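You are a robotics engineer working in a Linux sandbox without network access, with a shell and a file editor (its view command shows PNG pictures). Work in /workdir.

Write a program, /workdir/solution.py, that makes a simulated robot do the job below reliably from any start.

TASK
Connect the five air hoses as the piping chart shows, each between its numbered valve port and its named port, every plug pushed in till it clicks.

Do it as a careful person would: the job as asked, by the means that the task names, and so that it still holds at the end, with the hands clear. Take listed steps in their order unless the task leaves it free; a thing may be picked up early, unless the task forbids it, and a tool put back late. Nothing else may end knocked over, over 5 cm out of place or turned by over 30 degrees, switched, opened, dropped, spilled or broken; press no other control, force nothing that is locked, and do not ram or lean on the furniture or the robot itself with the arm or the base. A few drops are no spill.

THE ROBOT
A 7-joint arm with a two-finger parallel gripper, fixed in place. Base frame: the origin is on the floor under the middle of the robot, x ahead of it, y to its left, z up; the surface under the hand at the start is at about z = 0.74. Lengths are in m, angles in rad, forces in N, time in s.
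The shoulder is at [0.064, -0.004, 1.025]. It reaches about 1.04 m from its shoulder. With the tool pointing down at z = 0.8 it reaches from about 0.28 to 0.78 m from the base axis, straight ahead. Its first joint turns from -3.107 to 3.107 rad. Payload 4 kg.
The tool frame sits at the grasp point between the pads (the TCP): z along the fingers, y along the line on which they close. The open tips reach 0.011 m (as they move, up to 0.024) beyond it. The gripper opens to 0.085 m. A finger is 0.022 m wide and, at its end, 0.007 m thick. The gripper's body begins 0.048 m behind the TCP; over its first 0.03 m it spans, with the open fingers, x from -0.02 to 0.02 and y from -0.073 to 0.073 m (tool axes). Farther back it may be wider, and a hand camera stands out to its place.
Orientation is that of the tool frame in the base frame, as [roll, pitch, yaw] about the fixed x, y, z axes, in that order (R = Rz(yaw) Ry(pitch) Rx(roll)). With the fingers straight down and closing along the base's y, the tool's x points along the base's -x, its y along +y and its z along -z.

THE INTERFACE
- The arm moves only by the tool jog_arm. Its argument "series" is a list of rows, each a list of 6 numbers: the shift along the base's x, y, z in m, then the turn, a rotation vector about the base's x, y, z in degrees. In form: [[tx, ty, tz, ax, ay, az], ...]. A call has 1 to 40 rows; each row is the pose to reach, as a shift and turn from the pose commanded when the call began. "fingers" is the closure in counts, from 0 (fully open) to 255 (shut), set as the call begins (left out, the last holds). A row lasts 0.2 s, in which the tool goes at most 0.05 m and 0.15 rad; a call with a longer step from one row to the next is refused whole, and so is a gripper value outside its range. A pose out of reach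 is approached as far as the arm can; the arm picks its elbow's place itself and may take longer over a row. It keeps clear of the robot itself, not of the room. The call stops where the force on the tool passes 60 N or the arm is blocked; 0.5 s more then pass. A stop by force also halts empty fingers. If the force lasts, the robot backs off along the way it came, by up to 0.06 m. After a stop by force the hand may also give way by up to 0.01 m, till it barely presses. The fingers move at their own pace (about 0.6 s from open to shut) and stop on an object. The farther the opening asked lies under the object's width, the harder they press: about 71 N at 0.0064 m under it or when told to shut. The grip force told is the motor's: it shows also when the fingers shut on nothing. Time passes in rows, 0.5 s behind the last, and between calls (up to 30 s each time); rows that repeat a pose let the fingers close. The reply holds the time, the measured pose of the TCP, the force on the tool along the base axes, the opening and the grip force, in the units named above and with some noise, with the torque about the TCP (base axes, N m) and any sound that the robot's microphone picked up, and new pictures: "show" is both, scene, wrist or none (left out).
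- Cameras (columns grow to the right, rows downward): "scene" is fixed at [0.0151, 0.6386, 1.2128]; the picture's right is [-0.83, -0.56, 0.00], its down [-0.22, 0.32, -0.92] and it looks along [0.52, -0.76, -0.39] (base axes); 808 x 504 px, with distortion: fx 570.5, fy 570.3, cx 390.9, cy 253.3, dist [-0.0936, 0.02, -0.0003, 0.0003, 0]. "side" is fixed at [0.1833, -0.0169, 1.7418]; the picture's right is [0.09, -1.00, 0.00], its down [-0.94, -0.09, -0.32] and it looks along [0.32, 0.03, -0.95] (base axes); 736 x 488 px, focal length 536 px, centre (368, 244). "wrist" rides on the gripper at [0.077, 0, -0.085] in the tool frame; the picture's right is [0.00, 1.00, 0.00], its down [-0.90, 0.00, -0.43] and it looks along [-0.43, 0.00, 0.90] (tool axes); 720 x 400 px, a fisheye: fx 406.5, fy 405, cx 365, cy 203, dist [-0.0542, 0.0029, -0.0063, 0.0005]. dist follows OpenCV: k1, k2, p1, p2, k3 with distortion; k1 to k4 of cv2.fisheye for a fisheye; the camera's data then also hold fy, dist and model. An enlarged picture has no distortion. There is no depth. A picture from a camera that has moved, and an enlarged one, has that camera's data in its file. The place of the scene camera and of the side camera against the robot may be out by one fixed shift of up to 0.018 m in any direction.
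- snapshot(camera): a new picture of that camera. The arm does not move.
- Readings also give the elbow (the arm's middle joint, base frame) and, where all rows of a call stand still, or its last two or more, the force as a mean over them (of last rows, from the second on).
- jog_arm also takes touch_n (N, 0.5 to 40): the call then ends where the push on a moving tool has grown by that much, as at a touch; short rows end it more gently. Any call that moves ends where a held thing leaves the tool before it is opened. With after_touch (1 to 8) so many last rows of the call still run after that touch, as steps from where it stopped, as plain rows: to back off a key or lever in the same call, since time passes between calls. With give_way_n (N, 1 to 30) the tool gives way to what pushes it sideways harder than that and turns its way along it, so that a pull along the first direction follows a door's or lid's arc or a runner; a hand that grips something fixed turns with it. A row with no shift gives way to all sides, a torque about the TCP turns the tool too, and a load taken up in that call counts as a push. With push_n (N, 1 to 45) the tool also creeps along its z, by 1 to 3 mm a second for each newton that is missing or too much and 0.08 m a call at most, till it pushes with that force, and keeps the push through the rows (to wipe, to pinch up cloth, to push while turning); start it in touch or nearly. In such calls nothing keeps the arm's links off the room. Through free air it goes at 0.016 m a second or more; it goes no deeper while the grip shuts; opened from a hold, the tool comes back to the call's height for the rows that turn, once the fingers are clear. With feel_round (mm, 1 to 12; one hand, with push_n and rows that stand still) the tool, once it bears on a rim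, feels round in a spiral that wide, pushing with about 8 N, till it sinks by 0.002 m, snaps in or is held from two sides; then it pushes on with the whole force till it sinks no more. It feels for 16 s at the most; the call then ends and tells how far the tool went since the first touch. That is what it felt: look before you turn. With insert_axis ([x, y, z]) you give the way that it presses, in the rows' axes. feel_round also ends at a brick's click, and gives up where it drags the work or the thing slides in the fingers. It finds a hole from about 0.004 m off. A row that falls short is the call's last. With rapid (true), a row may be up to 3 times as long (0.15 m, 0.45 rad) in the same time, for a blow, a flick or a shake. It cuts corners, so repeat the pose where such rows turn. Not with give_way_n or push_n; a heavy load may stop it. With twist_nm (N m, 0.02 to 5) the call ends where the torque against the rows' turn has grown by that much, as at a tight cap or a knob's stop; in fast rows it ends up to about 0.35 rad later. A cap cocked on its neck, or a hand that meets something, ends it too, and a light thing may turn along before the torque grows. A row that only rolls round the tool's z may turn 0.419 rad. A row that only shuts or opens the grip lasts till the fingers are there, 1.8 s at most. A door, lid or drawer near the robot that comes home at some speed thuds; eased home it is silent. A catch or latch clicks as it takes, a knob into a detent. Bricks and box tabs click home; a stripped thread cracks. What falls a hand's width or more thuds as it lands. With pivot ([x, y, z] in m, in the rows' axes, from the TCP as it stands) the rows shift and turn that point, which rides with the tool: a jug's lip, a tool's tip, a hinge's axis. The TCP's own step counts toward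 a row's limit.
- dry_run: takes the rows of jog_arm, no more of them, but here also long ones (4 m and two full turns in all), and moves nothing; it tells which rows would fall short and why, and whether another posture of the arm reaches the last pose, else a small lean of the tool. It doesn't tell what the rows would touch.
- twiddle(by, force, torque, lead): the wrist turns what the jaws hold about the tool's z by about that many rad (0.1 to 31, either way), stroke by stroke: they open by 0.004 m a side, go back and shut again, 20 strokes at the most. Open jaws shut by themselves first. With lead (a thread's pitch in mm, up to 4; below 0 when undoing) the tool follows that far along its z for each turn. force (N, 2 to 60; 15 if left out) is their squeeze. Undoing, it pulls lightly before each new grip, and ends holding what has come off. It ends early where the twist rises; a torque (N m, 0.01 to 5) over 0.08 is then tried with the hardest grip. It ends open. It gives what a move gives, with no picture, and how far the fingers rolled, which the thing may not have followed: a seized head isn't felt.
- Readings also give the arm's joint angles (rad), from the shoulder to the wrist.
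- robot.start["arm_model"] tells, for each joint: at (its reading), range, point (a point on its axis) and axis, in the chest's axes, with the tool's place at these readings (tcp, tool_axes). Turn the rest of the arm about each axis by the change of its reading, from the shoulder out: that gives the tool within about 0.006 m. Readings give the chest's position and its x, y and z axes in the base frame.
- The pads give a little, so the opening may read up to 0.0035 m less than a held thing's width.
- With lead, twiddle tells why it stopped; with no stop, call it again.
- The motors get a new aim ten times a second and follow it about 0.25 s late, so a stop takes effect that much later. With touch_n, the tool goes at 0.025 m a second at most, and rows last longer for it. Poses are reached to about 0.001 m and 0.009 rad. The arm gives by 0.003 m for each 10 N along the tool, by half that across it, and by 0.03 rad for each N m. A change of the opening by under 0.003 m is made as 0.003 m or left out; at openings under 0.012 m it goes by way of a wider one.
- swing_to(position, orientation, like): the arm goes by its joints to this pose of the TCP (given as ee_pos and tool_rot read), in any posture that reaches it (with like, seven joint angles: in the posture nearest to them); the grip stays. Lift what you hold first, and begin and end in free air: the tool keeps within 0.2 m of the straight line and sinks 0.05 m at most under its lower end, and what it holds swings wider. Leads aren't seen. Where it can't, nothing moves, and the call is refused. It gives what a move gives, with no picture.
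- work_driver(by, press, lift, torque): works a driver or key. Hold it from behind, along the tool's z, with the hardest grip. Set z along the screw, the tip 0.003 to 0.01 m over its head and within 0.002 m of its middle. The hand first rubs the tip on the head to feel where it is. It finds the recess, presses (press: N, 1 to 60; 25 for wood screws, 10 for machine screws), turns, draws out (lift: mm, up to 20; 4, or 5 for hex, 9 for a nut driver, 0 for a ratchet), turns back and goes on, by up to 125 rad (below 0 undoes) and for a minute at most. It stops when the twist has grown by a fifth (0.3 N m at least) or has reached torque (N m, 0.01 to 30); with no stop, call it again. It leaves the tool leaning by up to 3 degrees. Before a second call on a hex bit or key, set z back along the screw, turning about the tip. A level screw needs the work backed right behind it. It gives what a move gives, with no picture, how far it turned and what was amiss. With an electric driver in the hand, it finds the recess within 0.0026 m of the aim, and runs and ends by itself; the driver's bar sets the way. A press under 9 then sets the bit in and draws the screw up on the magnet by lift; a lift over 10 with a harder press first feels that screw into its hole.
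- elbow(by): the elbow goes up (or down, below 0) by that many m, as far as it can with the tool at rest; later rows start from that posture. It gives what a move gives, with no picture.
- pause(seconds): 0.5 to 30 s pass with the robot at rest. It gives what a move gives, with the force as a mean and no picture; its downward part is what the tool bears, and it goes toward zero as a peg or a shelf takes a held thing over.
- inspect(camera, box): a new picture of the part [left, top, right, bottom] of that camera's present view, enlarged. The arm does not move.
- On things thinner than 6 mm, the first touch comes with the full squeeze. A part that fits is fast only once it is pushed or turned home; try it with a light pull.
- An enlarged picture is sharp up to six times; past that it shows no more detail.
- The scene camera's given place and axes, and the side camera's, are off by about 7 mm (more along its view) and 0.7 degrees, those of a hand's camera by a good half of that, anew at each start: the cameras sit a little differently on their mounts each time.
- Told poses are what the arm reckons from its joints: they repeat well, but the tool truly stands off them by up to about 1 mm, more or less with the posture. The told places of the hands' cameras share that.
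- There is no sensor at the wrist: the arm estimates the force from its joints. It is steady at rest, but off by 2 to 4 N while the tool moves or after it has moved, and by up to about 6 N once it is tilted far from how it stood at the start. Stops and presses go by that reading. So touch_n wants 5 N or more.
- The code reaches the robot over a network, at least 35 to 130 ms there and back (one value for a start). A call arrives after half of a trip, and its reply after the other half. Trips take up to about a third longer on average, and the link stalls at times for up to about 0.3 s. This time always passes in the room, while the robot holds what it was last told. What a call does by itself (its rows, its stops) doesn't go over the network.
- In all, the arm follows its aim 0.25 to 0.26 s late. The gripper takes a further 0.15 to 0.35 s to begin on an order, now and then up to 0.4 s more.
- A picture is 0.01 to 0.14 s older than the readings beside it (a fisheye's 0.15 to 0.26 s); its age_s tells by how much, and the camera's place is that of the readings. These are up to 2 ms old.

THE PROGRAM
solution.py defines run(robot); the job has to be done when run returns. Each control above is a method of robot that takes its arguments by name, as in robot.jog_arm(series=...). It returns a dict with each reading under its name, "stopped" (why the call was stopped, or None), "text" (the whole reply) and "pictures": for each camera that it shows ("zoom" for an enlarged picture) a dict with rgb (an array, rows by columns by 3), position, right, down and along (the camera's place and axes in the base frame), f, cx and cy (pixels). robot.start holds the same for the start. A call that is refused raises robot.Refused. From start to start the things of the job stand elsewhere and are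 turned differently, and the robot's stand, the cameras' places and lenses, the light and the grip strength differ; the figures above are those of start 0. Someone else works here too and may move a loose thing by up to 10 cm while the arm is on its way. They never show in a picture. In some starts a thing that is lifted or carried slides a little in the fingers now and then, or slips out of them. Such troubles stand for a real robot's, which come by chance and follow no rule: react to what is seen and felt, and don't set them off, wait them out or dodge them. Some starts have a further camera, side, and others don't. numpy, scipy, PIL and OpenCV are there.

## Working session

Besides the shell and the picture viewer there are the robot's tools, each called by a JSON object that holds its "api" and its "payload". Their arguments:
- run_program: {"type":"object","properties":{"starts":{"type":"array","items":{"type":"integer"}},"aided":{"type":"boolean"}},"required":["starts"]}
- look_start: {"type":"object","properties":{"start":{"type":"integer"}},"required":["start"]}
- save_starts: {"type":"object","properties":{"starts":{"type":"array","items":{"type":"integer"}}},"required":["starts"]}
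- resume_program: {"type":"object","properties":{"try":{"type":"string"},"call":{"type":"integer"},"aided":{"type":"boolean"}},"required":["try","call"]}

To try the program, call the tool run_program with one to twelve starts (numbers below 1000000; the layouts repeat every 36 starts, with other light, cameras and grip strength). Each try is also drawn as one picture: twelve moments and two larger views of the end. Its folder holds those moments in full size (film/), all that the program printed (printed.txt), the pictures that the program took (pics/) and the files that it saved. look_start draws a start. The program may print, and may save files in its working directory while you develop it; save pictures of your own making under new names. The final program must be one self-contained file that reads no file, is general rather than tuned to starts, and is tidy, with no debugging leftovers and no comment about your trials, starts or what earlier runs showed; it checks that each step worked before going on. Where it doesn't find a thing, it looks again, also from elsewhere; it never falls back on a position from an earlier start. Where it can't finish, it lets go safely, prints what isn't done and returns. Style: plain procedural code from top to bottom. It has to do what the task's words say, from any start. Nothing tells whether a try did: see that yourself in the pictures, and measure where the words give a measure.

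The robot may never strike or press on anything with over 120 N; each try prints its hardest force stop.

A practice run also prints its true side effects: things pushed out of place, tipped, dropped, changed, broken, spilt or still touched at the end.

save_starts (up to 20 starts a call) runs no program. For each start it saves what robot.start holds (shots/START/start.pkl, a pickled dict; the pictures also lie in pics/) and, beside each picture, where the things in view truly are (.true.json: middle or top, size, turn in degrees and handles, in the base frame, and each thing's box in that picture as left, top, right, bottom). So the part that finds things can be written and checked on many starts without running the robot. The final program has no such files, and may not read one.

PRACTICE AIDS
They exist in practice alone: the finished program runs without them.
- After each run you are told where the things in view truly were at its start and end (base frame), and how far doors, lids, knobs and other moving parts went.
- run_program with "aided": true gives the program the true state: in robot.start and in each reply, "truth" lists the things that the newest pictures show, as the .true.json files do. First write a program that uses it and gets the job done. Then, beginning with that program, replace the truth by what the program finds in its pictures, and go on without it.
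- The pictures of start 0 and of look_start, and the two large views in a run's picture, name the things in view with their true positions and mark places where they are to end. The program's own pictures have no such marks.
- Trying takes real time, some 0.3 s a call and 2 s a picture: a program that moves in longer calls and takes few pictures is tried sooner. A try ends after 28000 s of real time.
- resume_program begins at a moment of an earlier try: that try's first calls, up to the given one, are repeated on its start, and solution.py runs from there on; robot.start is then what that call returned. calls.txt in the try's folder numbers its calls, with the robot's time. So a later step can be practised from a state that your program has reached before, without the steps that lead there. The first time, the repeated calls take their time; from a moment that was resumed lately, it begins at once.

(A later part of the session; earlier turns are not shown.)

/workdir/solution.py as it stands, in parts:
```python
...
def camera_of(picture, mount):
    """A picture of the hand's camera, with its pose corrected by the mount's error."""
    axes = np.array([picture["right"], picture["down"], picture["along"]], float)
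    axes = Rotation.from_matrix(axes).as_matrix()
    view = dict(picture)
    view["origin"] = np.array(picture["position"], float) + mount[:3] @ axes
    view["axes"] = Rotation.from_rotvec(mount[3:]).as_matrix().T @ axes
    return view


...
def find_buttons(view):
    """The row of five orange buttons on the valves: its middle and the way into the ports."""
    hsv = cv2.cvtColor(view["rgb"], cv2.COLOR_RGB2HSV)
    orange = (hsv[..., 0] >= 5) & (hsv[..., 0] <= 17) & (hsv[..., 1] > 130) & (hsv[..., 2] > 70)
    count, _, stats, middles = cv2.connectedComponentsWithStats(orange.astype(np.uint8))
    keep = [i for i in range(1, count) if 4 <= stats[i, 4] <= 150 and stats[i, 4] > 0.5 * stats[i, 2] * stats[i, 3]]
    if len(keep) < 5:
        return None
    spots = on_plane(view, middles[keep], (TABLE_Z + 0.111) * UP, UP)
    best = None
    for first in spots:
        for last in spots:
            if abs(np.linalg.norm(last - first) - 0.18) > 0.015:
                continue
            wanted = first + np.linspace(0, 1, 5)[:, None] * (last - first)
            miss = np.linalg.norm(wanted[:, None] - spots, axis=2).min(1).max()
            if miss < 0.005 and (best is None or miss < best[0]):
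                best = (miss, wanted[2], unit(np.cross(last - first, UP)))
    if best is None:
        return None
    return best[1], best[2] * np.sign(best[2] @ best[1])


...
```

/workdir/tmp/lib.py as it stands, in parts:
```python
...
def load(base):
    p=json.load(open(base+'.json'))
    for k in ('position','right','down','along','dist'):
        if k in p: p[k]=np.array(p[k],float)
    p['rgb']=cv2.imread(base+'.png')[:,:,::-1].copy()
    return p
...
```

View /workdir/tmp/a.png

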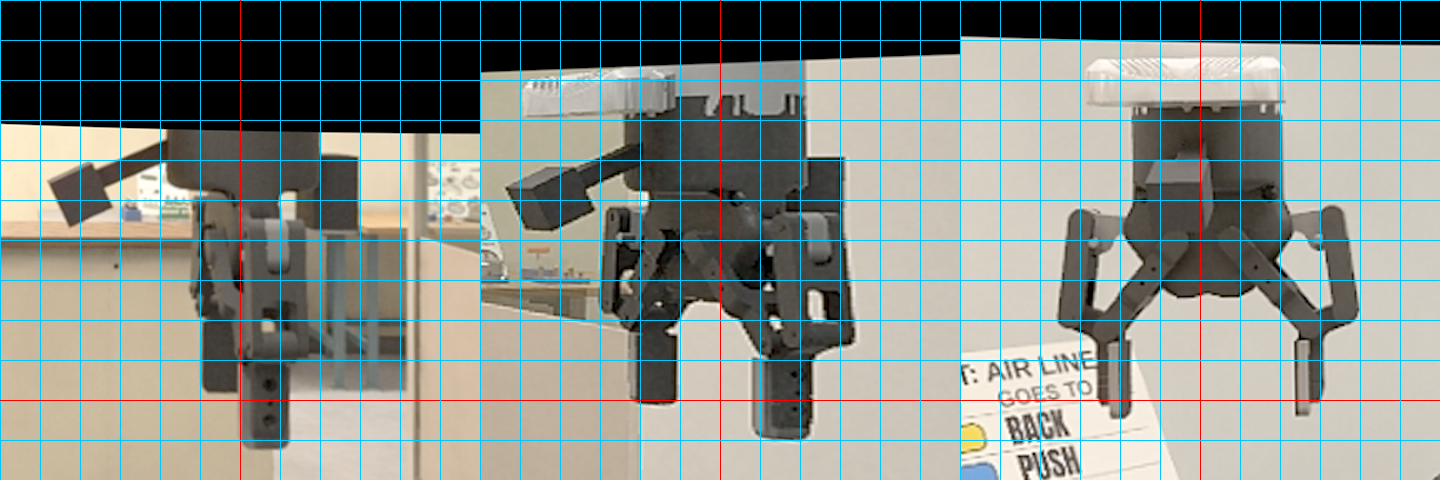

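```bash
cd /workdir; cat > src/a_base.py <<'E'
"""Connects the five air hoses as the piping chart shows.

Positions are in the bench frame: x points into the ports and is 0 at their mouths,
y runs along their row to the left, and z is the height over the floor.
"""
import functools
import itertools

import cv2
import numpy as np
from scipy import ndimage
from scipy.optimize import least_squares, linear_sum_assignment, minimize
from scipy.spatial.transform import Rotation

AHEAD, LEFT, UP = np.eye(3)
TABLE_Z = 0.74
COLOURS = ("yellow", "blue", "red", "green", "white")

# The hand
CAMERA_IN_TOOL = np.array([0.077, 0.0, -0.085])
CAMERA_VIEW_IN_TOOL = np.array([-0.43, 0.0, 0.903])
FINGER_REACH = 0.0237
FINGER_HALF_WIDTH = 0.011
FINGER_THICKNESS = 0.007
FULL_OPENING = 0.085

# A plug, along its axis from the middle of its eight-sided body
PLUG_RADIUS = 0.00785
PLUG_HALF_BODY = 0.014
PLUG_TIP = 0.029
PLUG_TAIL = -0.022
STEM_RADIUS = 0.0037
FERRULE_RADIUS = 0.0049
HOSE_RADIUS = 0.003
HOSE_LENGTH = 0.44

# The fixture
BORE_RADIUS = 0.0043
VALVE_PITCH = 0.045
BUTTON_HEIGHT = 0.111
BUTTON_SETBACK = 0.025
PORT_HEIGHT = 0.052
FACE_SETBACK = 0.012


# ---------------------------------------------------------------- geometry

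def unit(v):
    return v / np.linalg.norm(v, axis=-1, keepdims=True)


def heading(yaw):
    return np.array([np.cos(yaw), np.sin(yaw), 0.0])


def yaw_of(v):
    return np.arctan2(v[1], v[0])


def wrap(angle):
    return (angle + np.pi) % (2 * np.pi) - np.pi


def tool_rotation(yaw, lean):
    """Fingers down and pointing forward by lean, the camera behind them, facing yaw."""
    return Rotation.from_euler("yz", [np.pi - lean, yaw])


# ---------------------------------------------------------------- cameras

def view_of(job, picture, mount=None):
    """A picture of the hand's camera with its pose in the bench frame, the mount's error taken out."""
    mount = job["mount"] if mount is None else mount
    axes = Rotation.from_matrix([picture["right"], picture["down"], picture["along"]]).as_matrix()
    origin = np.array(picture["position"], float) + mount[:3] @ axes
    axes = Rotation.from_rotvec(mount[3:]).as_matrix().T @ axes
    return dict(picture, origin=job["turn"].inv().apply(origin - job["origin"]), axes=axes @ job["turn"].as_matrix())


def project(view, points):
    local = (np.asarray(points, float) - view["origin"]) @ view["axes"].T
    if view.get("model") == "fisheye":
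        across = np.hypot(local[..., 0], local[..., 1]) + 1e-12
        angle = np.minimum(np.arctan2(across, local[..., 2]), 1.3)
        scale = angle * np.polyval(np.r_[view["dist"][3::-1], 1], angle**2) / across
    else:
        scale = 1 / np.maximum(local[..., 2], 1e-4)
    return np.stack([local[..., 0] * scale * view["f"] + view["cx"],
                     local[..., 1] * scale * view.get("fy", view["f"]) + view["cy"]], -1)


def rays(view, pixels):
    pixels = np.asarray(pixels, float).reshape(-1, 2)
    flat = (pixels - [view["cx"], view["cy"]]) / [view["f"], view.get("fy", view["f"])]
    if view.get("model") == "fisheye":
        flat = cv2.fisheye.undistortPoints(flat[:, None], np.eye(3), np.array(view["dist"][:4], float))[:, 0]
    return unit(np.c_[flat, np.ones(len(flat))] @ view["axes"])


def on_plane(view, pixels, point, normal):
    way = rays(view, pixels)
    return view["origin"] + way * (((point - view["origin"]) @ normal) / (way @ normal))[:, None]


def sample(image, pixels, outside=0, method=cv2.INTER_LINEAR):
    pixels = pixels.astype(np.float32)
    return cv2.remap(image, pixels[..., 0], pixels[..., 1], method, borderMode=cv2.BORDER_CONSTANT, borderValue=outside)


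def enlarge(job, point, half):
    """An enlarged picture of the hand's camera, half pixels of the plain picture each way round a point."""
    position = job["position"] + job["rotation"].apply(CAMERA_IN_TOOL)
    axes = job["rotation"].apply([LEFT, np.cross(CAMERA_VIEW_IN_TOOL, LEFT), CAMERA_VIEW_IN_TOOL])
    lens = job["robot"].start["pictures"]["wrist"]
    pixel = project(dict(lens, origin=position + job["mount"][:3] @ axes, axes=axes), point)
    column, row = np.clip(pixel, half, np.array(lens["rgb"].shape[1::-1]) - half).astype(int).tolist()
    reply = job["robot"].inspect(camera="wrist", box=[column - half, row - half, column + half, row + half])
    return view_of(job, reply["pictures"]["zoom"])


# ---------------------------------------------------------------- moving

def take_readings(job, reply):
    to_bench = job["turn"].inv()
    job["reply"] = reply
    job["position"] = to_bench.apply(np.array(reply["ee_pos"]) - job["origin"])
    job["rotation"] = to_bench * Rotation.from_euler("xyz", reply["tool_rot"])
    job["force"] = to_bench.apply(reply.get("mean force", reply["wrist_force"]))
    job["width"] = reply["width"]
    return reply


def jog(job, shifts, turns=None, opening=None, **options):
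    """Rows of shifts and turns in the bench frame; opening is in m."""
    turns = np.zeros((len(shifts), 3)) if turns is None else turns
    rows = np.c_[job["turn"].apply(shifts), np.degrees(job["turn"].apply(turns))]
    if opening is not None:
        options["fingers"] = int(np.clip(np.interp(opening, [0, 0.008, 0.0308, 0.0348, FULL_OPENING], [255, 226, 165, 150, 0]), 0, 255))
    return take_readings(job, job["robot"].jog_arm(series=rows.tolist(), **options))


def move(job, position, rotation=None, step=0.04, **options):
    """A straight, eased move of the TCP. Tells whether it ran to its end."""
    shift = np.asarray(position) - job["position"]
    turn = np.zeros(3) if rotation is None else (rotation * job["rotation"].inv()).as_rotvec()
    count = min(int(1.5 * max(np.linalg.norm(shift) / step, np.linalg.norm(turn) / 0.13)) + 1, 38)
    part = np.linspace(0, 1, count + 1)[1:]
    part = np.r_[3 * part**2 - 2 * part**3, 1, 1][:, None]
    return jog(job, part * shift, part * turn, **options)["stopped"] is None


def set_fingers(job, opening):
    jog(job, np.zeros((4, 3)), opening=opening)


def picture_from(job, camera, yaw, lean, **options):
    """Takes the hand's camera to a place and gives its picture."""
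    rotation = tool_rotation(yaw, lean)
    move(job, camera - rotation.apply(CAMERA_IN_TOOL), rotation, show="wrist", **options)
    return job["reply"]["pictures"]["wrist"]


def picture_of(job, target, yaw, lean, distance):
    return picture_from(job, target - distance * tool_rotation(yaw, lean).apply(CAMERA_VIEW_IN_TOOL), yaw, lean)


def set_bench(job, origin, inward):
    """Moves the bench frame to this origin and direction, given in the present frame."""
    job["origin"] = job["origin"] + job["turn"].apply(origin * [1, 1, 0])
    job["turn"] = job["turn"] * Rotation.from_euler("z", yaw_of(inward))
    take_readings(job, job["reply"])


def take_working_posture(job):
    """Turns the wrist over, so that its last joint has room both ways with the camera behind the hand."""
    bearing = yaw_of(job["position"])
    for radius, height, lean in ((0.52, 1.15, 0.2), (0.5, 1.2, 0.5), (0.56, 1.25, 0.8)):
        try:
            reply = job["robot"].swing_to(position=(radius * heading(bearing) + height * UP).tolist(),
                                          orientation=tool_rotation(bearing, lean).as_euler("xyz").tolist(),
                                          like=[bearing - 0.8, 0.55, -1.1, 1.5, -2.55, -1.3, -0.7])
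        except job["robot"].Refused:
            continue
        if take_readings(job, reply)["joint angles"][5] < 0:
            return
E
cat > src/b_ports.py <<'E'


# ---------------------------------------------------------------- the ports

def find_buttons(view):
    """The row of five orange buttons on the valves: its middle and the way into the ports, or None."""
    hue, saturation, value = cv2.split(cv2.cvtColor(view["rgb"], cv2.COLOR_RGB2HSV))
    orange = (hue >= 5) & (hue <= 17) & (saturation > 130) & (value > 70)
    count, _, stats, middles = cv2.connectedComponentsWithStats(orange.astype(np.uint8))
    keep = [i for i in range(1, count) if 4 <= stats[i, 4] <= 150 and stats[i, 4] > 0.5 * stats[i, 2] * stats[i, 3]]
    if len(keep) < 5:
        return None
    spots = on_plane(view, middles[keep], (TABLE_Z + BUTTON_HEIGHT) * UP, UP)
    least, best = 0.005, None
    for first, last in itertools.combinations(spots, 2):
        if abs(np.linalg.norm(last - first) - 4 * VALVE_PITCH) < 0.015:
            row = np.linspace(first, last, 5)
            miss = np.linalg.norm(row[:, None] - spots, axis=2).min(1).max()
            if miss < least:
                least, best = miss, row
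    if best is None:
        return None
    inward = unit(np.cross(best[4] - best[0], UP))
    return best[2], inward * np.sign(inward @ (best[2] - view["origin"]))


def find_bench(job):
    """Looks round for the valves and puts the bench frame roughly on their ports."""
    bearing = yaw_of(job["position"])
    side = -1 if bearing > 0 else 1
    for change in (0, 0.5, 1.0, 0.25, -0.25, -0.5, -1.0):
        yaw = bearing + side * change
        found = find_buttons(view_of(job, picture_from(job, 0.38 * heading(yaw) + 1.18 * UP, yaw, 0.2, opening=FULL_OPENING)))
        if found:
            set_bench(job, found[0] - BUTTON_SETBACK * found[1], found[1])
            found = find_buttons(view_of(job, picture_of(job, (TABLE_Z + PORT_HEIGHT) * UP, 0, 0.25, 0.33))) or (BUTTON_SETBACK * AHEAD, AHEAD)
            set_bench(job, found[0] - BUTTON_SETBACK * found[1], found[1])
            return True
    return False


def face_on(view, middle, width, height, cell):
    """An upright patch across the ports as seen from straight ahead, and its points."""
    columns, rows = int(width / cell / 2), int(height / cell / 2)
    points = middle - cell * (np.arange(-columns, columns + 1)[:, None] * LEFT + np.arange(-rows, rows + 1)[:, None, None] * UP)
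    return sample(view["rgb"], project(view, points)), points


def bore_score(patch, cell):
    """How much each place of a patch looks like a dark bore within a lighter collar, up to 1."""
    reach = int(0.0068 / cell)
    radius = np.hypot(*np.mgrid[-reach:reach + 1, -reach:reach + 1]) * cell
    inside = (radius <= reach * cell).astype(np.float32)
    pattern = np.clip((radius - BORE_RADIUS) / 0.0008, -0.5, 0.5)
    pattern = (pattern - pattern[inside > 0].mean()) * inside
    pattern = (pattern / np.linalg.norm(pattern)).astype(np.float32)
    light = np.log(patch.astype(np.float32).mean(2) + 8)
    mean = cv2.filter2D(light, -1, inside / inside.sum())
    spread = cv2.filter2D(light**2, -1, inside / inside.sum()) - mean**2
    return cv2.filter2D(light, -1, pattern) / np.sqrt((np.maximum(spread, 0) + 0.01) * inside.sum())


def find_bore(view, guess, reach, least=0.72):
    """Where the bore within reach of a guess lies in the guess's plane, or None."""
    cell = 0.0002
    patch, points = face_on(view, guess, 2 * reach + 0.016, 2 * reach + 0.016, cell)
    score = bore_score(patch, cell)
    score[np.linalg.norm(points - guess, axis=2) > reach] = -1
    row, column = np.unravel_index(score.argmax(), score.shape)
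    if score[row, column] < least or score[row - 1:row + 2, column - 1:column + 2].min() < 0:
        return None
    weight = np.maximum(score - (score[row, column] - 0.05), 0)
    return np.tensordot(weight, points, 2) / weight.sum()


def shows_face(view, points):
    """Whether the view shows these points well enough from the front."""
    pixels = project(view, points)
    inside = ((pixels > 15) & (pixels < np.array(view["rgb"].shape[1::-1]) - 15)).all(-1)
    return inside & (unit(points - view["origin"]) @ AHEAD > 0.5)


def fit_mouths(job, pictures, mouths, reach):
    """Fits the ports' mouths and the error of the camera's mount to the bores in all pictures."""
    seen = []
    for picture in pictures:
        view = view_of(job, picture)
        found = {i: find_bore(view, mouths[i], reach) for i in np.flatnonzero(shows_face(view, mouths))}
        which = [i for i in found if found[i] is not None]
        seen.append((which, project(view, np.reshape([found[i] for i in which], (-1, 3)))))

    def errors(x):
        parts = [x[:3] / 0.003, x[3:6] / 0.005, (x[6:] - mouths.ravel()) / 0.02]
        for picture, (which, pixels) in zip(pictures, seen):
            parts.append((project(view_of(job, picture, x[:6]), x[6:].reshape(-1, 3)[which]) - pixels).ravel() / 0.6)
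        return np.concatenate(parts)

    fit = least_squares(errors, np.r_[job["mount"], mouths.ravel()], loss="soft_l1", f_scale=2, x_scale=0.001)
    job["mount"], mouths = fit.x[:6], fit.x[6:].reshape(-1, 3)
    weights = np.bincount(sum((which for which, _ in seen), []), minlength=len(mouths)) ** 2 + 1e-3
    slope, depth = np.polyfit(mouths[:, 1], mouths[:, 0], 1, w=weights)
    set_bench(job, depth * AHEAD, AHEAD - slope * LEFT)
    return np.c_[np.zeros(len(mouths)), mouths[:, 1], np.full(len(mouths), np.average(mouths[:, 2], weights=weights))]


def scan_for_bores(job, pictures, height):
    """The ten likeliest bores along the ports' line, from left to right, or None."""
    cell = 0.0005
    total, count = 0, 0
    for picture in pictures:
        view = view_of(job, picture)
        patch, points = face_on(view, height * UP, 0.9, 0.03, cell)
        shown = shows_face(view, points)
        total = total + shown * ndimage.maximum_filter(bore_score(patch, cell), 5)
        count = count + shown
    score = ndimage.uniform_filter(total / np.maximum(count, 2), 3)
    score = score[np.abs(points[:, 0, 2] - height) < 0.003].max(0)
    mouths = []
    for _ in range(2 * len(COLOURS)):
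        best = score.argmax()
        if score[best] < 0.55:
            return None
        mouths.append([0, points[0, best, 1], height])
        score[np.abs(points[0, :, 1] - points[0, best, 1]) < 0.03] = -1
    return np.array(sorted(mouths, key=lambda mouth: -mouth[1]))


def find_ports(job, nudge):
    """Looks at the fixture from several sides. Gives the ten mouths (or None) and the pictures."""
    looks = ((0.2, -0.4, 0.35, 0.25), (0.24, 0, 0.45, 0.22), (0.2, 0.45, 0.3, 0.25), (0, 0.45, 0.3, 0.24), (0, 0, 0.55, 0.21),
             (-0.02, -0.45, 0.3, 0.24), (-0.2, -0.45, 0.3, 0.26), (-0.25, 0, 0.45, 0.22), (-0.22, 0.4, 0.35, 0.26))
    height = TABLE_Z + PORT_HEIGHT
    pictures = [picture_of(job, (side + nudge) * LEFT + height * UP, yaw, lean + abs(nudge), distance) for side, yaw, lean, distance in looks]
    valves = height * UP + VALVE_PITCH * np.arange(-2, 3)[:, None] * LEFT
    valves = fit_mouths(job, pictures, fit_mouths(job, pictures, valves, 0.012), 0.004)
    mouths = scan_for_bores(job, pictures, valves[0, 2])
    return (None if mouths is None else fit_mouths(job, pictures, mouths, 0.004)), pictures
E
cat > src/d_hoses.py <<'E'


# ---------------------------------------------------------------- the hoses

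HUES = {"yellow": (36, 66), "blue": (200, 232), "red": (-18, 18), "green": (115, 155)}
NOTHING, UNSEEN = 5, 6
CELL = 0.002
GRID_X = np.arange(-0.38, 0.0001, CELL)
GRID_Y = np.arange(-0.54, 0.5401, CELL)
GRID_Z = TABLE_Z + np.arange(0.002, 0.07, 0.003)


def colour_labels(view):
    """For each pixel the number of its hose's colour, NOTHING on the bare table, UNSEEN where that is hidden."""
    height, width = view["rgb"].shape[:2]
    columns, rows = np.meshgrid(np.arange(width), np.arange(height))
    spots = on_plane(view, np.dstack([columns, rows]), TABLE_Z * UP, UP).reshape(height, width, 3)
    rgb = cv2.GaussianBlur(view["rgb"], (0, 0), 0.6)
    fingers = (rows > 0.58 * height) & (np.abs(columns - view["cx"]) > 0.14 * width)
    table = np.median(rgb[(spots[..., 0] > -0.25) & (spots[..., 0] < 0) & (np.abs(spots[..., 1]) < 0.4) & ~fingers], 0)
    hue, saturation, value = cv2.split(cv2.cvtColor((rgb / table).astype(np.float32), cv2.COLOR_RGB2HSV))
    hue = (hue + 30) % 360 - 30
    around = cv2.medianBlur(np.clip(50 * value, 0, 255).astype(np.uint8), 51) / 50
    labels = np.where(fingers | (around > 1.4), UNSEEN, NOTHING).astype(np.uint8)
    labels[(value > 1.85 * np.maximum(around, 0.7)) & (saturation < 0.3) & (around <= 1.4)] = COLOURS.index("white")
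    for colour, (low, high) in HUES.items():
        labels[(hue > low) & (hue < high) & (saturation > 0.42) & (value > 0.6)] = COLOURS.index(colour)
    labels[(spots[..., 0] > FACE_SETBACK - 0.002) & (np.abs(spots[..., 1]) < 0.42)] = UNSEEN
    return labels


def carve_hoses(views):
    """For each colour, the cells of the grid (z, x, y) that the views agree on."""
    filled = np.zeros((len(COLOURS), len(GRID_Z), len(GRID_X), len(GRID_Y)), bool)
    labels = [colour_labels(view) for view in views]
    bare = [cv2.erode((label == NOTHING).astype(np.uint8), np.ones((3, 3))) for label in labels]
    for level, z in enumerate(GRID_Z):
        points = np.stack(np.broadcast_arrays(GRID_X[:, None], GRID_Y, z), -1)
        pixels = [project(view, points) for view in views]
        seen = np.array([sample(label, at, UNSEEN, cv2.INTER_NEAREST) for label, at in zip(labels, pixels)])
        empty = np.any([sample(mask, at, 0, cv2.INTER_NEAREST) for mask, at in zip(bare, pixels)], 0)
        for number in range(len(COLOURS)):
            votes = (seen == number).sum(0)
            filled[number, level] = ~empty & (votes >= 2) & (2 * votes >= (seen != UNSEEN).sum(0))
    return filled


def plug_patterns():
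    """A plug and the start of its hose from above, for each direction in steps of 5 degrees."""
    x, y = np.mgrid[-24:25, -24:25] * CELL
    for yaw in np.radians(np.arange(-180, 180, 5)):
        along, across = x * np.cos(yaw) + y * np.sin(yaw), np.abs(y * np.cos(yaw) - x * np.sin(yaw))
        body = np.clip(np.minimum(PLUG_HALF_BODY - np.abs(along), PLUG_RADIUS - across) / CELL + 0.5, 0, 1)
        rim = np.clip(np.minimum(0.02 - np.abs(along), 0.014 - across) / CELL + 0.5, 0, 1) * (1 - body)
        rim = rim * ((across > 0.004) | (np.abs(along) < PLUG_HALF_BODY))
        tail = (along > -0.046) & (along < -0.03) & (across < 0.009)
        nose = (along < 0.046) & (along > 0.03) & (across < 0.009)
        yield yaw, (body / body.sum() - rim / rim.sum()).astype(np.float32), (tail / tail.sum() - nose / nose.sum()).astype(np.float32)


def find_plugs(filled, others):
    """The plugs among the cells of one colour, the likeliest first; others are the cells of other colours."""
    thick = ndimage.uniform_filter(filled.astype(np.float32), (3, 5, 5), mode="nearest")
    plugs = []
    for _ in range(6):
        level, row, column = np.unravel_index(thick.argmax(), thick.shape)
        if thick[level, row, column] < 0.6:
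            break
        thick[:, max(row - 8, 0):row + 9, max(column - 8, 0):column + 9] = 0
        own, other = (np.pad(cells, ((0, 0), (32, 32), (32, 32)))[:, row:row + 65, column:column + 65] for cells in (filled, others))
        amount = ndimage.uniform_filter1d(own[:, 24:41, 24:41].sum((1, 2)).astype(float), 3, mode="nearest")
        ample = np.flatnonzero(amount > 0.8 * amount.max())
        z = max(GRID_Z[ample].mean(), TABLE_Z + PLUG_RADIUS)
        layer = own[np.abs(GRID_Z - z) < 0.005].mean(0).astype(np.float32)
        layer = np.maximum(layer, 0.5 * other[GRID_Z > z].any(0) * ndimage.binary_dilation(layer > 0.5, iterations=3), dtype=np.float32)
        best = None
        for yaw, shape, direction in plug_patterns():
            fit = cv2.matchTemplate(layer, shape, cv2.TM_CCORR)
            score = fit + 0.5 * cv2.matchTemplate(own.any(0).astype(np.float32), direction, cv2.TM_CCORR)
            i, j = np.unravel_index(score.argmax(), score.shape)
            if best is None or score[i, j] > best["score"]:
                middle = np.array([GRID_X[row] + (i - 8) * CELL, GRID_Y[column] + (j - 8) * CELL, z])
                best = {"middle": middle, "yaw": yaw, "score": score[i, j], "fit": fit[i, j]}
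        if best["fit"] > 0.55 and all(np.linalg.norm(best["middle"] - plug["middle"]) > 0.015 for plug in plugs):
            plugs.append(best)
    return sorted(plugs, key=lambda plug: -plug["score"])


def loose_plugs(job, views):
    """The plugs that are in no port, and the points of each hose."""
    filled = carve_hoses(views)
    plugs, hoses = [], {}
    for number, colour in enumerate(COLOURS):
        level, row, column = np.nonzero(filled[number])
        hoses[colour] = np.c_[GRID_X[row], GRID_Y[column], GRID_Z[level]]
        found = find_plugs(filled[number], np.delete(filled, number, 0).any(0))
        found = [dict(plug, colour=colour) for plug in found if plug["middle"][0] < -0.045 or plug["middle"][2] < TABLE_Z + 0.03]
        plugs += found[:len(free_ports(job, colour))]
    return plugs, hoses


def free_ports(job, colour):
    return [port for port in job["chart"][colour] if port not in job["connected"]]


def look_over(job, nudge):
    """Four pictures from above the hoses; nudge shifts the places from which they are taken."""
    places = [(-0.27, 0.27, -0.08), (-0.19, 0.09, -0.25), (-0.29, -0.09, -0.05), (-0.19, -0.27, -0.25)]
    if job["position"][1] < 0:
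        places.reverse()
    return [view_of(job, picture_from(job, np.array([x + nudge[0], y + nudge[1], TABLE_Z + 0.40]), 0, lean, opening=FULL_OPENING))
            for x, y, lean in places]


# ---------------------------------------------------------------- one plug, closely

def plug_edges(eye):
    """Points on the edges that a plug shows to an eye in its own frame, and the edges' directions."""
    bevel = 0.001
    ring = PLUG_HALF_BODY - bevel
    normals = np.array([[0, np.cos(a), np.sin(a)] for a in np.arange(8) * np.pi / 4])
    corners = unit(normals + np.roll(normals, 1, 0)) / np.cos(np.pi / 8)
    facing = normals @ eye - PLUG_RADIUS > 0.15 * np.linalg.norm(eye)
    lines = []
    for i in range(8):
        corner, following = corners[i], corners[(i + 1) % 8]
        if facing[i] or facing[i - 1]:
            lines.append((PLUG_RADIUS * corner - ring * AHEAD, PLUG_RADIUS * corner + ring * AHEAD, 14))
        if facing[i]:
            for along, radius, count in ((ring, PLUG_RADIUS, 12), (-ring, PLUG_RADIUS, 5), (-PLUG_HALF_BODY, PLUG_RADIUS - bevel, 5)):
                lines.append((radius * corner + along * AHEAD, radius * following + along * AHEAD, count))
    near = unit(eye * [0, 1, 1])
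    side = np.cross(AHEAD, near)
    for sign in (-1, 1):
        lines.append((sign * STEM_RADIUS * side + 0.023 * AHEAD, sign * STEM_RADIUS * side + (PLUG_TIP - bevel) * AHEAD, 6))
        lines.append((sign * FERRULE_RADIUS * side - 0.015 * AHEAD, sign * FERRULE_RADIUS * side + (PLUG_TAIL + bevel) * AHEAD, 7))
    arc = np.array([np.cos(a) * near + np.sin(a) * side for a in np.linspace(-1.2, 1.2, 7)])
    for along, radius, count in ((PLUG_TIP - bevel, STEM_RADIUS, 3), (-PLUG_HALF_BODY, FERRULE_RADIUS, 2), (PLUG_TAIL + bevel, FERRULE_RADIUS, 1)):
        lines += [(radius * a + along * AHEAD, radius * b + along * AHEAD, count) for a, b in zip(arc, arc[1:])]
    points = [a + (b - a) * (k + 0.5) / count for a, b, count in lines for k in range(count)]
    return np.array(points), np.array([unit(b - a) for a, b, count in lines for _ in range(count)])


def edge_field(view, blur):
    """The edges of a picture as doubled-angle vectors whose length levels off at 1."""
    light = cv2.GaussianBlur(np.log(view["rgb"].astype(np.float32) + 12), (0, 0), blur)
    dx, dy = (cv2.Sobel(light, cv2.CV_32F, *order, scale=blur / 8) for order in ((1, 0), (0, 1)))
    field = np.dstack([(dx**2 - dy**2).mean(2), (2 * dx * dy).mean(2)])
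    strength = np.sqrt((dx**2 + dy**2).mean(2))[..., None] + 1e-6
    return (field / strength / (strength + 0.04)).astype(np.float32)


def fit_plug(view, middle, rotation, spread):
    """Fits a plug's edges to an enlarged picture. spread bounds the doubt in shift and turn, in its own axes.

    Gives its middle, its rotation and how well it fits, up to 1.
    """
    points, directions = plug_edges(rotation.inv().apply(view["origin"] - middle))
    pixel_size = np.linalg.norm(view["origin"] - middle) / view["f"]

    def scores(changes, field):
        turns = (rotation * Rotation.from_rotvec(changes[:, 3:])).as_matrix().transpose(0, 2, 1)
        world = points @ turns + (middle + rotation.apply(changes[:, :3]))[:, None]
        pixels = project(view, world)
        run = unit(project(view, world + 0.001 * directions @ turns) - pixels)
        found = sample(field, pixels)
        match = found[..., 0] * (run[..., 1]**2 - run[..., 0]**2) - found[..., 1] * 2 * run[..., 0] * run[..., 1]
        return np.maximum(match, 0).mean(1) - 0.004 * ((changes / spread)**2).sum(1)

    dice = np.random.default_rng(0)
    tries = dice.normal(size=(4000, 6)) * spread
    for blur in (0.0006, 0.0004, 0.00025, 0.00014):
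        field = edge_field(view, max(blur / pixel_size, 1))
        for _ in range(5):
            score = scores(tries, field)
            best = tries[np.argsort(-score)[:60]]
            tries = np.r_[best, best[dice.integers(20, size=700)] + 0.6 * dice.multivariate_normal(np.zeros(6), np.cov(best.T), 700)
                          + dice.normal(size=(700, 6)) * np.minimum(spread, blur * np.repeat([0.3, 20], 3))]
    return middle + rotation.apply(best[0, :3]), rotation * Rotation.from_rotvec(best[0, 3:]), score.max()
E
cat > src/x_run1.py <<'E'

def run(robot):
    np.set_printoptions(precision=4, suppress=True, linewidth=200)
    job = {"robot": robot, "origin": np.zeros(3), "turn": Rotation.identity(), "mount": np.zeros(6), "connected": []}
    take_readings(job, robot.start)
    take_working_posture(job)
    find_bench(job)
    mouths, pics = find_ports(job, 0)
    job["ports"] = dict(zip("BACK PUSH 1 2 3 4 5 CLOSE OPEN SEAT".split(), mouths))
    job["chart"] = {"yellow": ("1", "BACK"), "blue": ("2", "PUSH"), "red": ("3", "OPEN"), "green": ("4", "CLOSE"), "white": ("5", "SEAT")}
    ch = [picture_from(job, np.array([-0.15, 0, 1.15]), 0, 0.6)]
    views = look_over(job, (0, 0))
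    truth = job["reply"].get("truth")
    plugs, hoses = loose_plugs(job, views)
    zs = []
    for p in sorted(plugs, key=lambda p: p["middle"][1])[::2]:
        R = tool_rotation(p["yaw"], 0.17)
        move(job, p["middle"] + 0.1 * UP, R, opening=0.04)
        zs.append((p, enlarge(job, p["middle"], 70)))
    import pickle
    j = {k: v for k, v in job.items() if k not in ("robot", "reply")}
    pickle.dump(dict(job=j, views=views, zs=zs, pics=pics, chart=ch, truth=robot.start.get("truth")), open("dump.pkl", "wb"))
    print(len(plugs), job["origin"], mouths[0], job["reply"]["joint angles"])
E
cat src/a_base.py src/b_ports.py src/d_hoses.py src/x_run1.py > solution.py; python3 -c "import solution"
```

```text
(no output)
```

{"api": "run_program", "payload": {"starts": [1,7,26,30], "aided": true}}

```text
start 1: the program ran to its end; ended at 85 s after 27 calls; force stops 0; side effects: none; picture: runs/006_start1/film.png
truly, at the start (base frame, m): yellow hose middle [0.467, 0.266, 0.744]; yellow plug middle [0.595, 0.228, 0.748], turned -121.0 degrees; yellow plug middle [0.565, 0.176, 0.748], turned -121.0 degrees; blue hose middle [0.324, 0.328, 0.745]; blue plug middle [0.459, 0.349, 0.748], turned -96.0 degrees; blue plug middle [0.448, 0.287, 0.748], turned -89.0 degrees; red hose middle [0.416, 0.004, 0.747]; red plug middle [0.545, -0.033, 0.748], turned -120.0 degrees; red plug middle [0.514, -0.085, 0.748], turned -120.0 degrees; green hose middle [0.381, 0.026, 0.746]; green plug middle [0.484, 0.104, 0.748], turned -71.0 degrees; green plug middle [0.517, 0.048, 0.749], turned -67.0 degrees; white hose middle [0.456, -0.21, 0.744]; white plug middle [0.588, -0.217, 0.748], turned -106.0 degrees; white plug middle [0.571, -0.275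, 0.748], turned -106.0 degrees
truly, at the end (base frame, m): yellow hose middle [0.467, 0.266, 0.744]; yellow plug middle [0.595, 0.228, 0.748], turned -121.0 degrees; yellow plug middle [0.565, 0.176, 0.748], turned -121.0 degrees; blue hose middle [0.324, 0.328, 0.745]; blue plug middle [0.459, 0.349, 0.748], turned -96.0 degrees; blue plug middle [0.448, 0.287, 0.748], turned -89.0 degrees; red hose middle [0.416, 0.004, 0.747]; red plug middle [0.545, -0.033, 0.748], turned -120.0 degrees; red plug middle [0.514, -0.085, 0.748], turned -120.0 degrees; green hose middle [0.381, 0.026, 0.746]; green plug middle [0.484, 0.104, 0.748], turned -71.0 degrees; green plug middle [0.517, 0.048, 0.749], turned -67.0 degrees; white hose middle [0.456, -0.21, 0.744]; white plug middle [0.588, -0.217, 0.748], turned -106.0 degrees; white plug middle [0.571, -0.275, 0.748], turned -106.0 degrees
10 [0.6145 0.0479 0.    ] [0.     0.2827 0.7913] [0.185, 0.726, -0.831, 1.799, -2.265, -0.89, -1.449]

start 7: the program ran to its end; ended at 80 s after 28 calls; force stops 0; side effects: none; picture: runs/006_start7/film.png
truly, at the start (base frame, m): yellow hose middle [0.411, -0.002, 0.746]; yellow plug middle [0.499, 0.095, 0.748], turned -53.0 degrees; yellow plug middle [0.536, 0.049, 0.748], turned -57.0 degrees; blue hose middle [0.293, 0.109, 0.743]; blue plug middle [0.426, 0.107, 0.748], turned -104.0 degrees; blue plug middle [0.412, 0.053, 0.749], turned -102.0 degrees; red hose middle [0.449, -0.313, 0.751]; red plug middle [0.535, -0.213, 0.748], turned -54.0 degrees; red plug middle [0.57, -0.261, 0.748], turned -54.0 degrees; green hose middle [0.409, -0.078, 0.744]; green plug middle [0.539, -0.048, 0.748], turned -88.0 degrees; green plug middle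 [0.538, -0.108, 0.748], turned -91.0 degrees; white hose middle [0.36, -0.299, 0.744]; white plug middle [0.49, -0.325, 0.748], turned -114.0 degrees; white plug middle [0.465, -0.38, 0.748], turned -114.0 degrees
truly, at the end (base frame, m): yellow hose middle [0.411, -0.002, 0.746]; yellow plug middle [0.499, 0.095, 0.748], turned -53.0 degrees; yellow plug middle [0.536, 0.049, 0.748], turned -57.0 degrees; blue hose middle [0.293, 0.109, 0.743]; blue plug middle [0.426, 0.107, 0.748], turned -104.0 degrees; blue plug middle [0.412, 0.053, 0.749], turned -102.0 degrees; red hose middle [0.449, -0.313, 0.751]; red plug middle [0.535, -0.213, 0.748], turned -54.0 degrees; red plug middle [0.57, -0.261, 0.748], turned -54.0 degrees; green hose middle [0.409, -0.078, 0.744]; green plug middle [0.539, -0.048, 0.748], turned -88.0 degrees; green plug middle [0.538, -0.108, 0.748], turned -91.0 degrees; white hose middle [0.36, -0.299, 0.744]; white plug middle [0.49, -0.325, 0.748], turned -114.0 degrees; white plug middle [0.465, -0.38, 0.748], turned -114.0 degrees; piping chart middle [0.847, -0.037, 0.873], turned -96.0 degrees
10 [ 0.614 -0.105  0.   ] [0.     0.2852 0.7918] [-0.586, 0.887, -1.225, 1.923, -2.1, -0.932, -0.407]

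start 26: the program ran to its end; ended at 83 s after 27 calls; force stops 0; side effects: none; picture: runs/006_start26/film.png
truly, at the start (base frame, m): yellow hose middle [0.231, 0.429, 0.744]; yellow plug middle [0.215, 0.562, 0.748], turned -8.0 degrees; yellow plug middle [0.274, 0.553, 0.748], turned -9.0 degrees; blue hose middle [0.036, 0.669, 0.744]; blue plug middle [0.157, 0.725, 0.748], turned -78.0 degrees; blue plug middle [0.169, 0.666, 0.748], turned -78.0 degrees; red hose middle [0.326, 0.299, 0.744]; red plug middle [0.376, 0.422, 0.748], turned -35.0 degrees; red plug middle [0.425, 0.388, 0.748], turned -35.0 degrees; green hose middle [0.296, 0.364, 0.748]; green plug middle [0.315, 0.493, 0.748], turned -25.0 degrees; green plug middle [0.38, 0.471, 0.748], turned -24.0 degrees; white hose middle [0.46, 0.19, 0.744]; white plug middle [0.537, 0.298, 0.748], turned -48.0 degrees; white plug middle [0.577, 0.254, 0.748], turned -48.0 degrees
truly, at the end (base frame, m): yellow hose middle [0.231, 0.429, 0.744]; yellow plug middle [0.215, 0.562, 0.748], turned -8.0 degrees; yellow plug middle [0.274, 0.553, 0.748], turned -9.0 degrees; blue hose middle [0.036, 0.669, 0.744]; blue plug middle [0.157, 0.725, 0.748], turned -78.0 degrees; blue plug middle [0.169, 0.666, 0.748], turned -78.0 degrees; red hose middle [0.326, 0.299, 0.744]; red plug middle [0.376, 0.422, 0.748], turned -35.0 degrees; red plug middle [0.425, 0.388, 0.748], turned -35.0 degrees; green hose middle [0.296, 0.364, 0.748]; green plug middle [0.315, 0.493, 0.748], turned -25.0 degrees; green plug middle [0.38, 0.471, 0.748], turned -24.0 degrees; white hose middle [0.46, 0.19, 0.744]; white plug middle [0.537, 0.298, 0.748], turned -48.0 degrees; white plug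 middle [0.577, 0.254, 0.748], turned -48.0 degrees; piping chart middle [0.537, 0.719, 0.873], turned -39.0 degrees
10 [0.4028 0.5363 0.    ] [0.     0.2849 0.7917] [1.302, 1.066, -0.529, 0.85, -2.499, -1.316, -1.569]

start 30: the program ran to its end; ended at 82 s after 28 calls; force stops 0; side effects: none; picture: runs/006_start30/film.png
truly, at the start (base frame, m): yellow hose middle [0.35, 0.058, 0.744]; yellow plug middle [0.462, 0.131, 0.748], turned -70.0 degrees; yellow plug middle [0.482, 0.075, 0.748], turned -70.0 degrees; blue hose middle [0.351, 0.249, 0.744]; blue plug middle [0.484, 0.249, 0.748], turned -103.0 degrees; blue plug middle [0.47, 0.19, 0.748], turned -103.0 degrees; red hose middle [0.269, -0.056, 0.744]; red plug middle [0.387, 0.0, 0.748], turned -82.0 degrees; red plug middle [0.404, -0.059, 0.748], turned -83.0 degrees; green hose middle [0.352, -0.086, 0.745]; green plug middle [0.468, -0.026, 0.748], turned -77.0 degrees; green plug middle [0.486, -0.084, 0.748], turned -83.0 degrees; white hose middle [0.363, -0.299, 0.744]; white plug middle [0.495, -0.287, 0.748], turned -98.0 degrees; white plug middle [0.487, -0.347, 0.748], turned -98.0 degrees
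truly, at the end (base frame, m): yellow hose middle [0.35, 0.058, 0.744]; yellow plug middle [0.462, 0.131, 0.748], turned -70.0 degrees; yellow plug middle [0.482, 0.075, 0.748], turned -70.0 degrees; blue hose middle [0.351, 0.249, 0.744]; blue plug middle [0.484, 0.249, 0.748], turned -103.0 degrees; blue plug middle [0.47, 0.19, 0.748], turned -103.0 degrees; red hose middle [0.269, -0.056, 0.744]; red plug middle [0.387, 0.0, 0.748], turned -82.0 degrees; red plug middle [0.404, -0.059, 0.748], turned -83.0 degrees; green hose middle [0.352, -0.086, 0.745]; green plug middle [0.468, -0.026, 0.748], turned -77.0 degrees; green plug middle [0.486, -0.084, 0.748], turned -83.0 degrees; white hose middle [0.363, -0.299, 0.744]; white plug middle [0.495, -0.287, 0.748], turned -98.0 degrees; white plug middle [0.487, -0.347, 0.748], turned -98.0 degrees; piping chart middle [0.817, 0.132, 0.873], turned -92.0 degrees
10 [ 0.5646 -0.003   0.    ] [0.     0.2822 0.7933] [0.012, 0.642, -0.74, 1.897, -2.335, -0.801, -1.477]
```

```bash
cd /workdir; ls runs/006_start1; cat > tmp/t7.py <<'E'
import sys,glob,time,json,pickle
exec(''.join(open('src/'+f).read() for f in ('a_base.py','b_ports.py','d_hoses.py')))
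np.set_printoptions(precision=1,suppress=True,linewidth=200)
BGR={'yellow':(0,220,255),'blue':(255,120,0),'red':(0,0,255),'green':(0,200,0),'white':(255,255,255)}
def draw_map(hoses,plugs):
    im=np.zeros((len(GRID_X)*2,len(GRID_Y)*2,3),np.uint8)
    px=lambda p:(int((GRID_Y[-1]-p[1])/CELL*2),int((GRID_X[-1]-p[0])/CELL*2))
    A=sorted([(p[2],px(p),c) for c,P in hoses.items() for p in P])
    for z,q,c in A: cv2.rectangle(im,q,(q[0]+1,q[1]+1),tuple(k*min(1,0.5+(z-0.74)*12) for k in BGR[c]),-1)
    for p in plugs: cv2.arrowedLine(im,px(p['middle']),px(p['middle']+0.03*heading(p['yaw'])),(255,0,255),1)
    return im
def draw_fit(v,m,R):
    im=v['rgb'][:,:,::-1].copy()
    P,D=plug_edges(R.inv().apply(v['origin']-m))
    for q in project(v,m+R.apply(P)): cv2.circle(im,tuple(np.round(q*4).astype(int)),5,(255,0,255),-1,cv2.LINE_AA,2)
    return im
if __name__=='__main__':
  maps=[];fits=[]
  for s in (1,7,26,30):
    D=pickle.load(open(f'runs/006_start{s}/dump.pkl','rb'));job=D['job']
    t=time.time();plugs,hoses=loose_plugs(job,D['views']);print('t',time.time()-t,job['mount']*1000)
    T=[(job['turn'].inv().apply(np.array(x['centre'])-job['origin']),np.radians(x['yaw']+90)-job['turn'].as_rotvec()[2]) for x in D['truth'] if 'plug' in x['name']]
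    def err(m,y):
        c=m+0.0035*heading(y);k=min(T,key=lambda t:np.linalg.norm(t[0]-c));return (c-k[0])*1000,np.round(np.degrees(wrap(y-k[1])))
    E=[np.r_[err(p['middle'],p['yaw'])[0],err(p['middle'],p['yaw'])[1],p['fit']*10,p['score']*10] for p in plugs];print(np.array(E).T)
    maps.append(draw_map(hoses,plugs))
    for p,v in D['zs']:
        t=time.time();m,R,sc=fit_plug(v,p['middle'],Rotation.from_euler('z',p['yaw']),np.array([.003,.003,.002,.1,.05,.08]))
        print(p['colour'],*err(m,yaw_of(R.apply(AHEAD))),R.as_euler('xyz',degrees=True)[:2],'%.2f %.1fs'%(sc,time.time()-t))
        fits.append(cv2.resize(draw_fit(v,m,R)[100:620,200:520],None,fx=.6,fy=.6,interpolation=cv2.INTER_AREA))
  cv2.imwrite('tmp/a.png',np.vstack([np.hstack(maps[:2]),np.hstack(maps[2:])]))
  cv2.imwrite('tmp/b.png',np.vstack([np.hstack(fits[:10]),np.hstack(fits[10:])]))
E
python3 tmp/t7.py
```

```text
calls.txt
dump.pkl
film
film.png
pics
printed.txt
solution.py
t 4.6334967613220215 [ 5.6 -1.8 -2.3 -2.4 -5.9 -7.7]
[[-3.5 -1.6 -0.1 -1.2  1.7 -1.4 -0.2  0.7  2.2  1.1]
 [ 0.2 -1.8  0.8  0.5  1.1  1.1  1.1  1.4  0.3 -0.3]
 [ 6.   1.5  3.   1.5 -0.   4.5 -0.2 -1.  -0.   1.5]
 [ 1.   1.  -1.   1.   0.   0.   1.   2.   6.  -4. ]
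 [ 6.8  6.3  8.3  8.   7.4  7.3  8.4  8.2  8.1  8. ]
 [11.1 10.6 11.6 10.9  9.9  9.9 10.1 10.1 12.2 10.4]]
white [-0.9  2.2  3.1] -0.0 [0.1 1.4] 0.58 1.2s
red [-0.2  2.   2.5] -0.0 [0.1 1.4] 0.58 1.1s
green [-1.7  1.5  1.6] -0.0 [0.6 3.6] 0.56 1.1s
yellow [-2.   2.8  5. ] 0.0 [-0.   2.3] 0.68 1.2s
blue [-2.1  2.   3.8] -0.0 [0.3 3.6] 0.62 1.2s
t 3.484476327896118 [ 0.7  3.  -0.4 -0.1 13.1 -3.8]
[[-0.1  1.2 -0.4 -2.4 -0.4 -1.4 -0.5  0.6  2.  -1. ]
 [ 0.3 -0.2 -0.5 -0.5  0.3  0.3 -0.7 -0.7 -2.4 -1.4]
 [ 0.   1.5  0.  -1.   0.   3.   1.5  0.   3.   1.5]
 [ 3.  -3.   4.   2.   4.   4.   6.   3.  -1.  -1. ]
 [ 7.1  7.   8.1  7.7  6.8  5.9  8.2  8.2  7.8  7.3]
 [ 9.9  9.8 10.7 10.1  9.4  9.1 10.   9.9 10.2  9.1]]
white [-1.6  1.5  4. ] -0.0 [0.2 1.8] 0.52 1.1s
red [-2.3 -1.4  4.2] 0.0 [0.2 1.7] 0.61 0.9s
green [-2.4  0.3  3.8] 0.0 [0.2 1.7] 0.56 1.0s
yellow [-1.8 -0.5  2.9] -0.0 [0.  1.2] 0.64 1.0s
yellow [-1.8 -0.1  2.6] 0.0 [-0.2  1. ] 0.62 0.9s
t 3.583346366882324 [ 4.5 -4.1  2.9  1.6 -0.9 -3.6]
[[   0.2    1.4   -2.6   -1.4  -43.7    1.2   -0.6    2.    -0.4    0.9]
 [  -0.8   -0.6   -3.2   -3.    -7.    -1.8   -0.4   -0.2   -1.5   -0.9]
 [   1.5    0.     1.5    1.5   -0.1    3.     6.     0.     4.5    3. ]
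 [  -1.     3.    -2.    -2.  -175.    -5.     4.    -0.    -2.    -2. ]
 [   6.8    7.     6.6    7.3    6.     6.4    7.9    8.3    7.8    8.6]
 [   9.8    9.8   11.6   11.    10.8   10.    10.5   10.2   10.7   10.3]]
white [-2.9  0.2  4.6] -0.0 [-0.3  1.5] 0.62 0.9s
red [-42.   -5.9  -0.3] -178.0 [26.4 -0.8] 0.22 0.9s
green [ 1.2 -0.1  4.2] -1.0 [-0.2  0.7] 0.24 0.8s
yellow [ 1.2 -3.5  3.4] 1.0 [0.5 1.5] 0.64 0.8s
blue [-1.8  0.8  3.3] -0.0 [0.2 1.5] 0.59 0.8s
t 3.3410160541534424 [ 1.6  0.7  0.1 -3.   0.4  0.8]
[[ 1.8  1.9  2.1  2.2  1.1  2.1  2.1  2.1  0.9  1. ]
 [-2.5 -0.5 -1.9 -2.6 -2.3 -1.6 -2.4 -2.4 -2.6 -2.6]
 [ 1.5 -0.   1.5  3.  -0.   3.   1.5  1.5  3.   4.5]
 [ 5.   5.  -2.   3.   2.  -2.  -3.   3.  -2.  -2. ]
 [ 7.2  7.2  7.8  7.5  7.8  7.5  8.4  8.   8.3  8.4]
 [ 9.8  9.8 10.3 10.3 10.1 10.1 10.2  9.8 10.9 10.4]]
white [-1.3 -0.2  5.1] -0.0 [0.1 1.3] 0.59 1.0s
green [-1.6 -1.   4.6] -0.0 [0.1 1.3] 0.56 1.0s
green [-0.4 -1.1  3.6] 0.0 [0.  0.6] 0.56 1.0s
yellow [-0.1 -1.4  3.3] 0.0 [0.3 0.6] 0.62 1.0s
blue [-0.8 -0.   4.8] -0.0 [0.3 1. ] 0.58 1.1s
```

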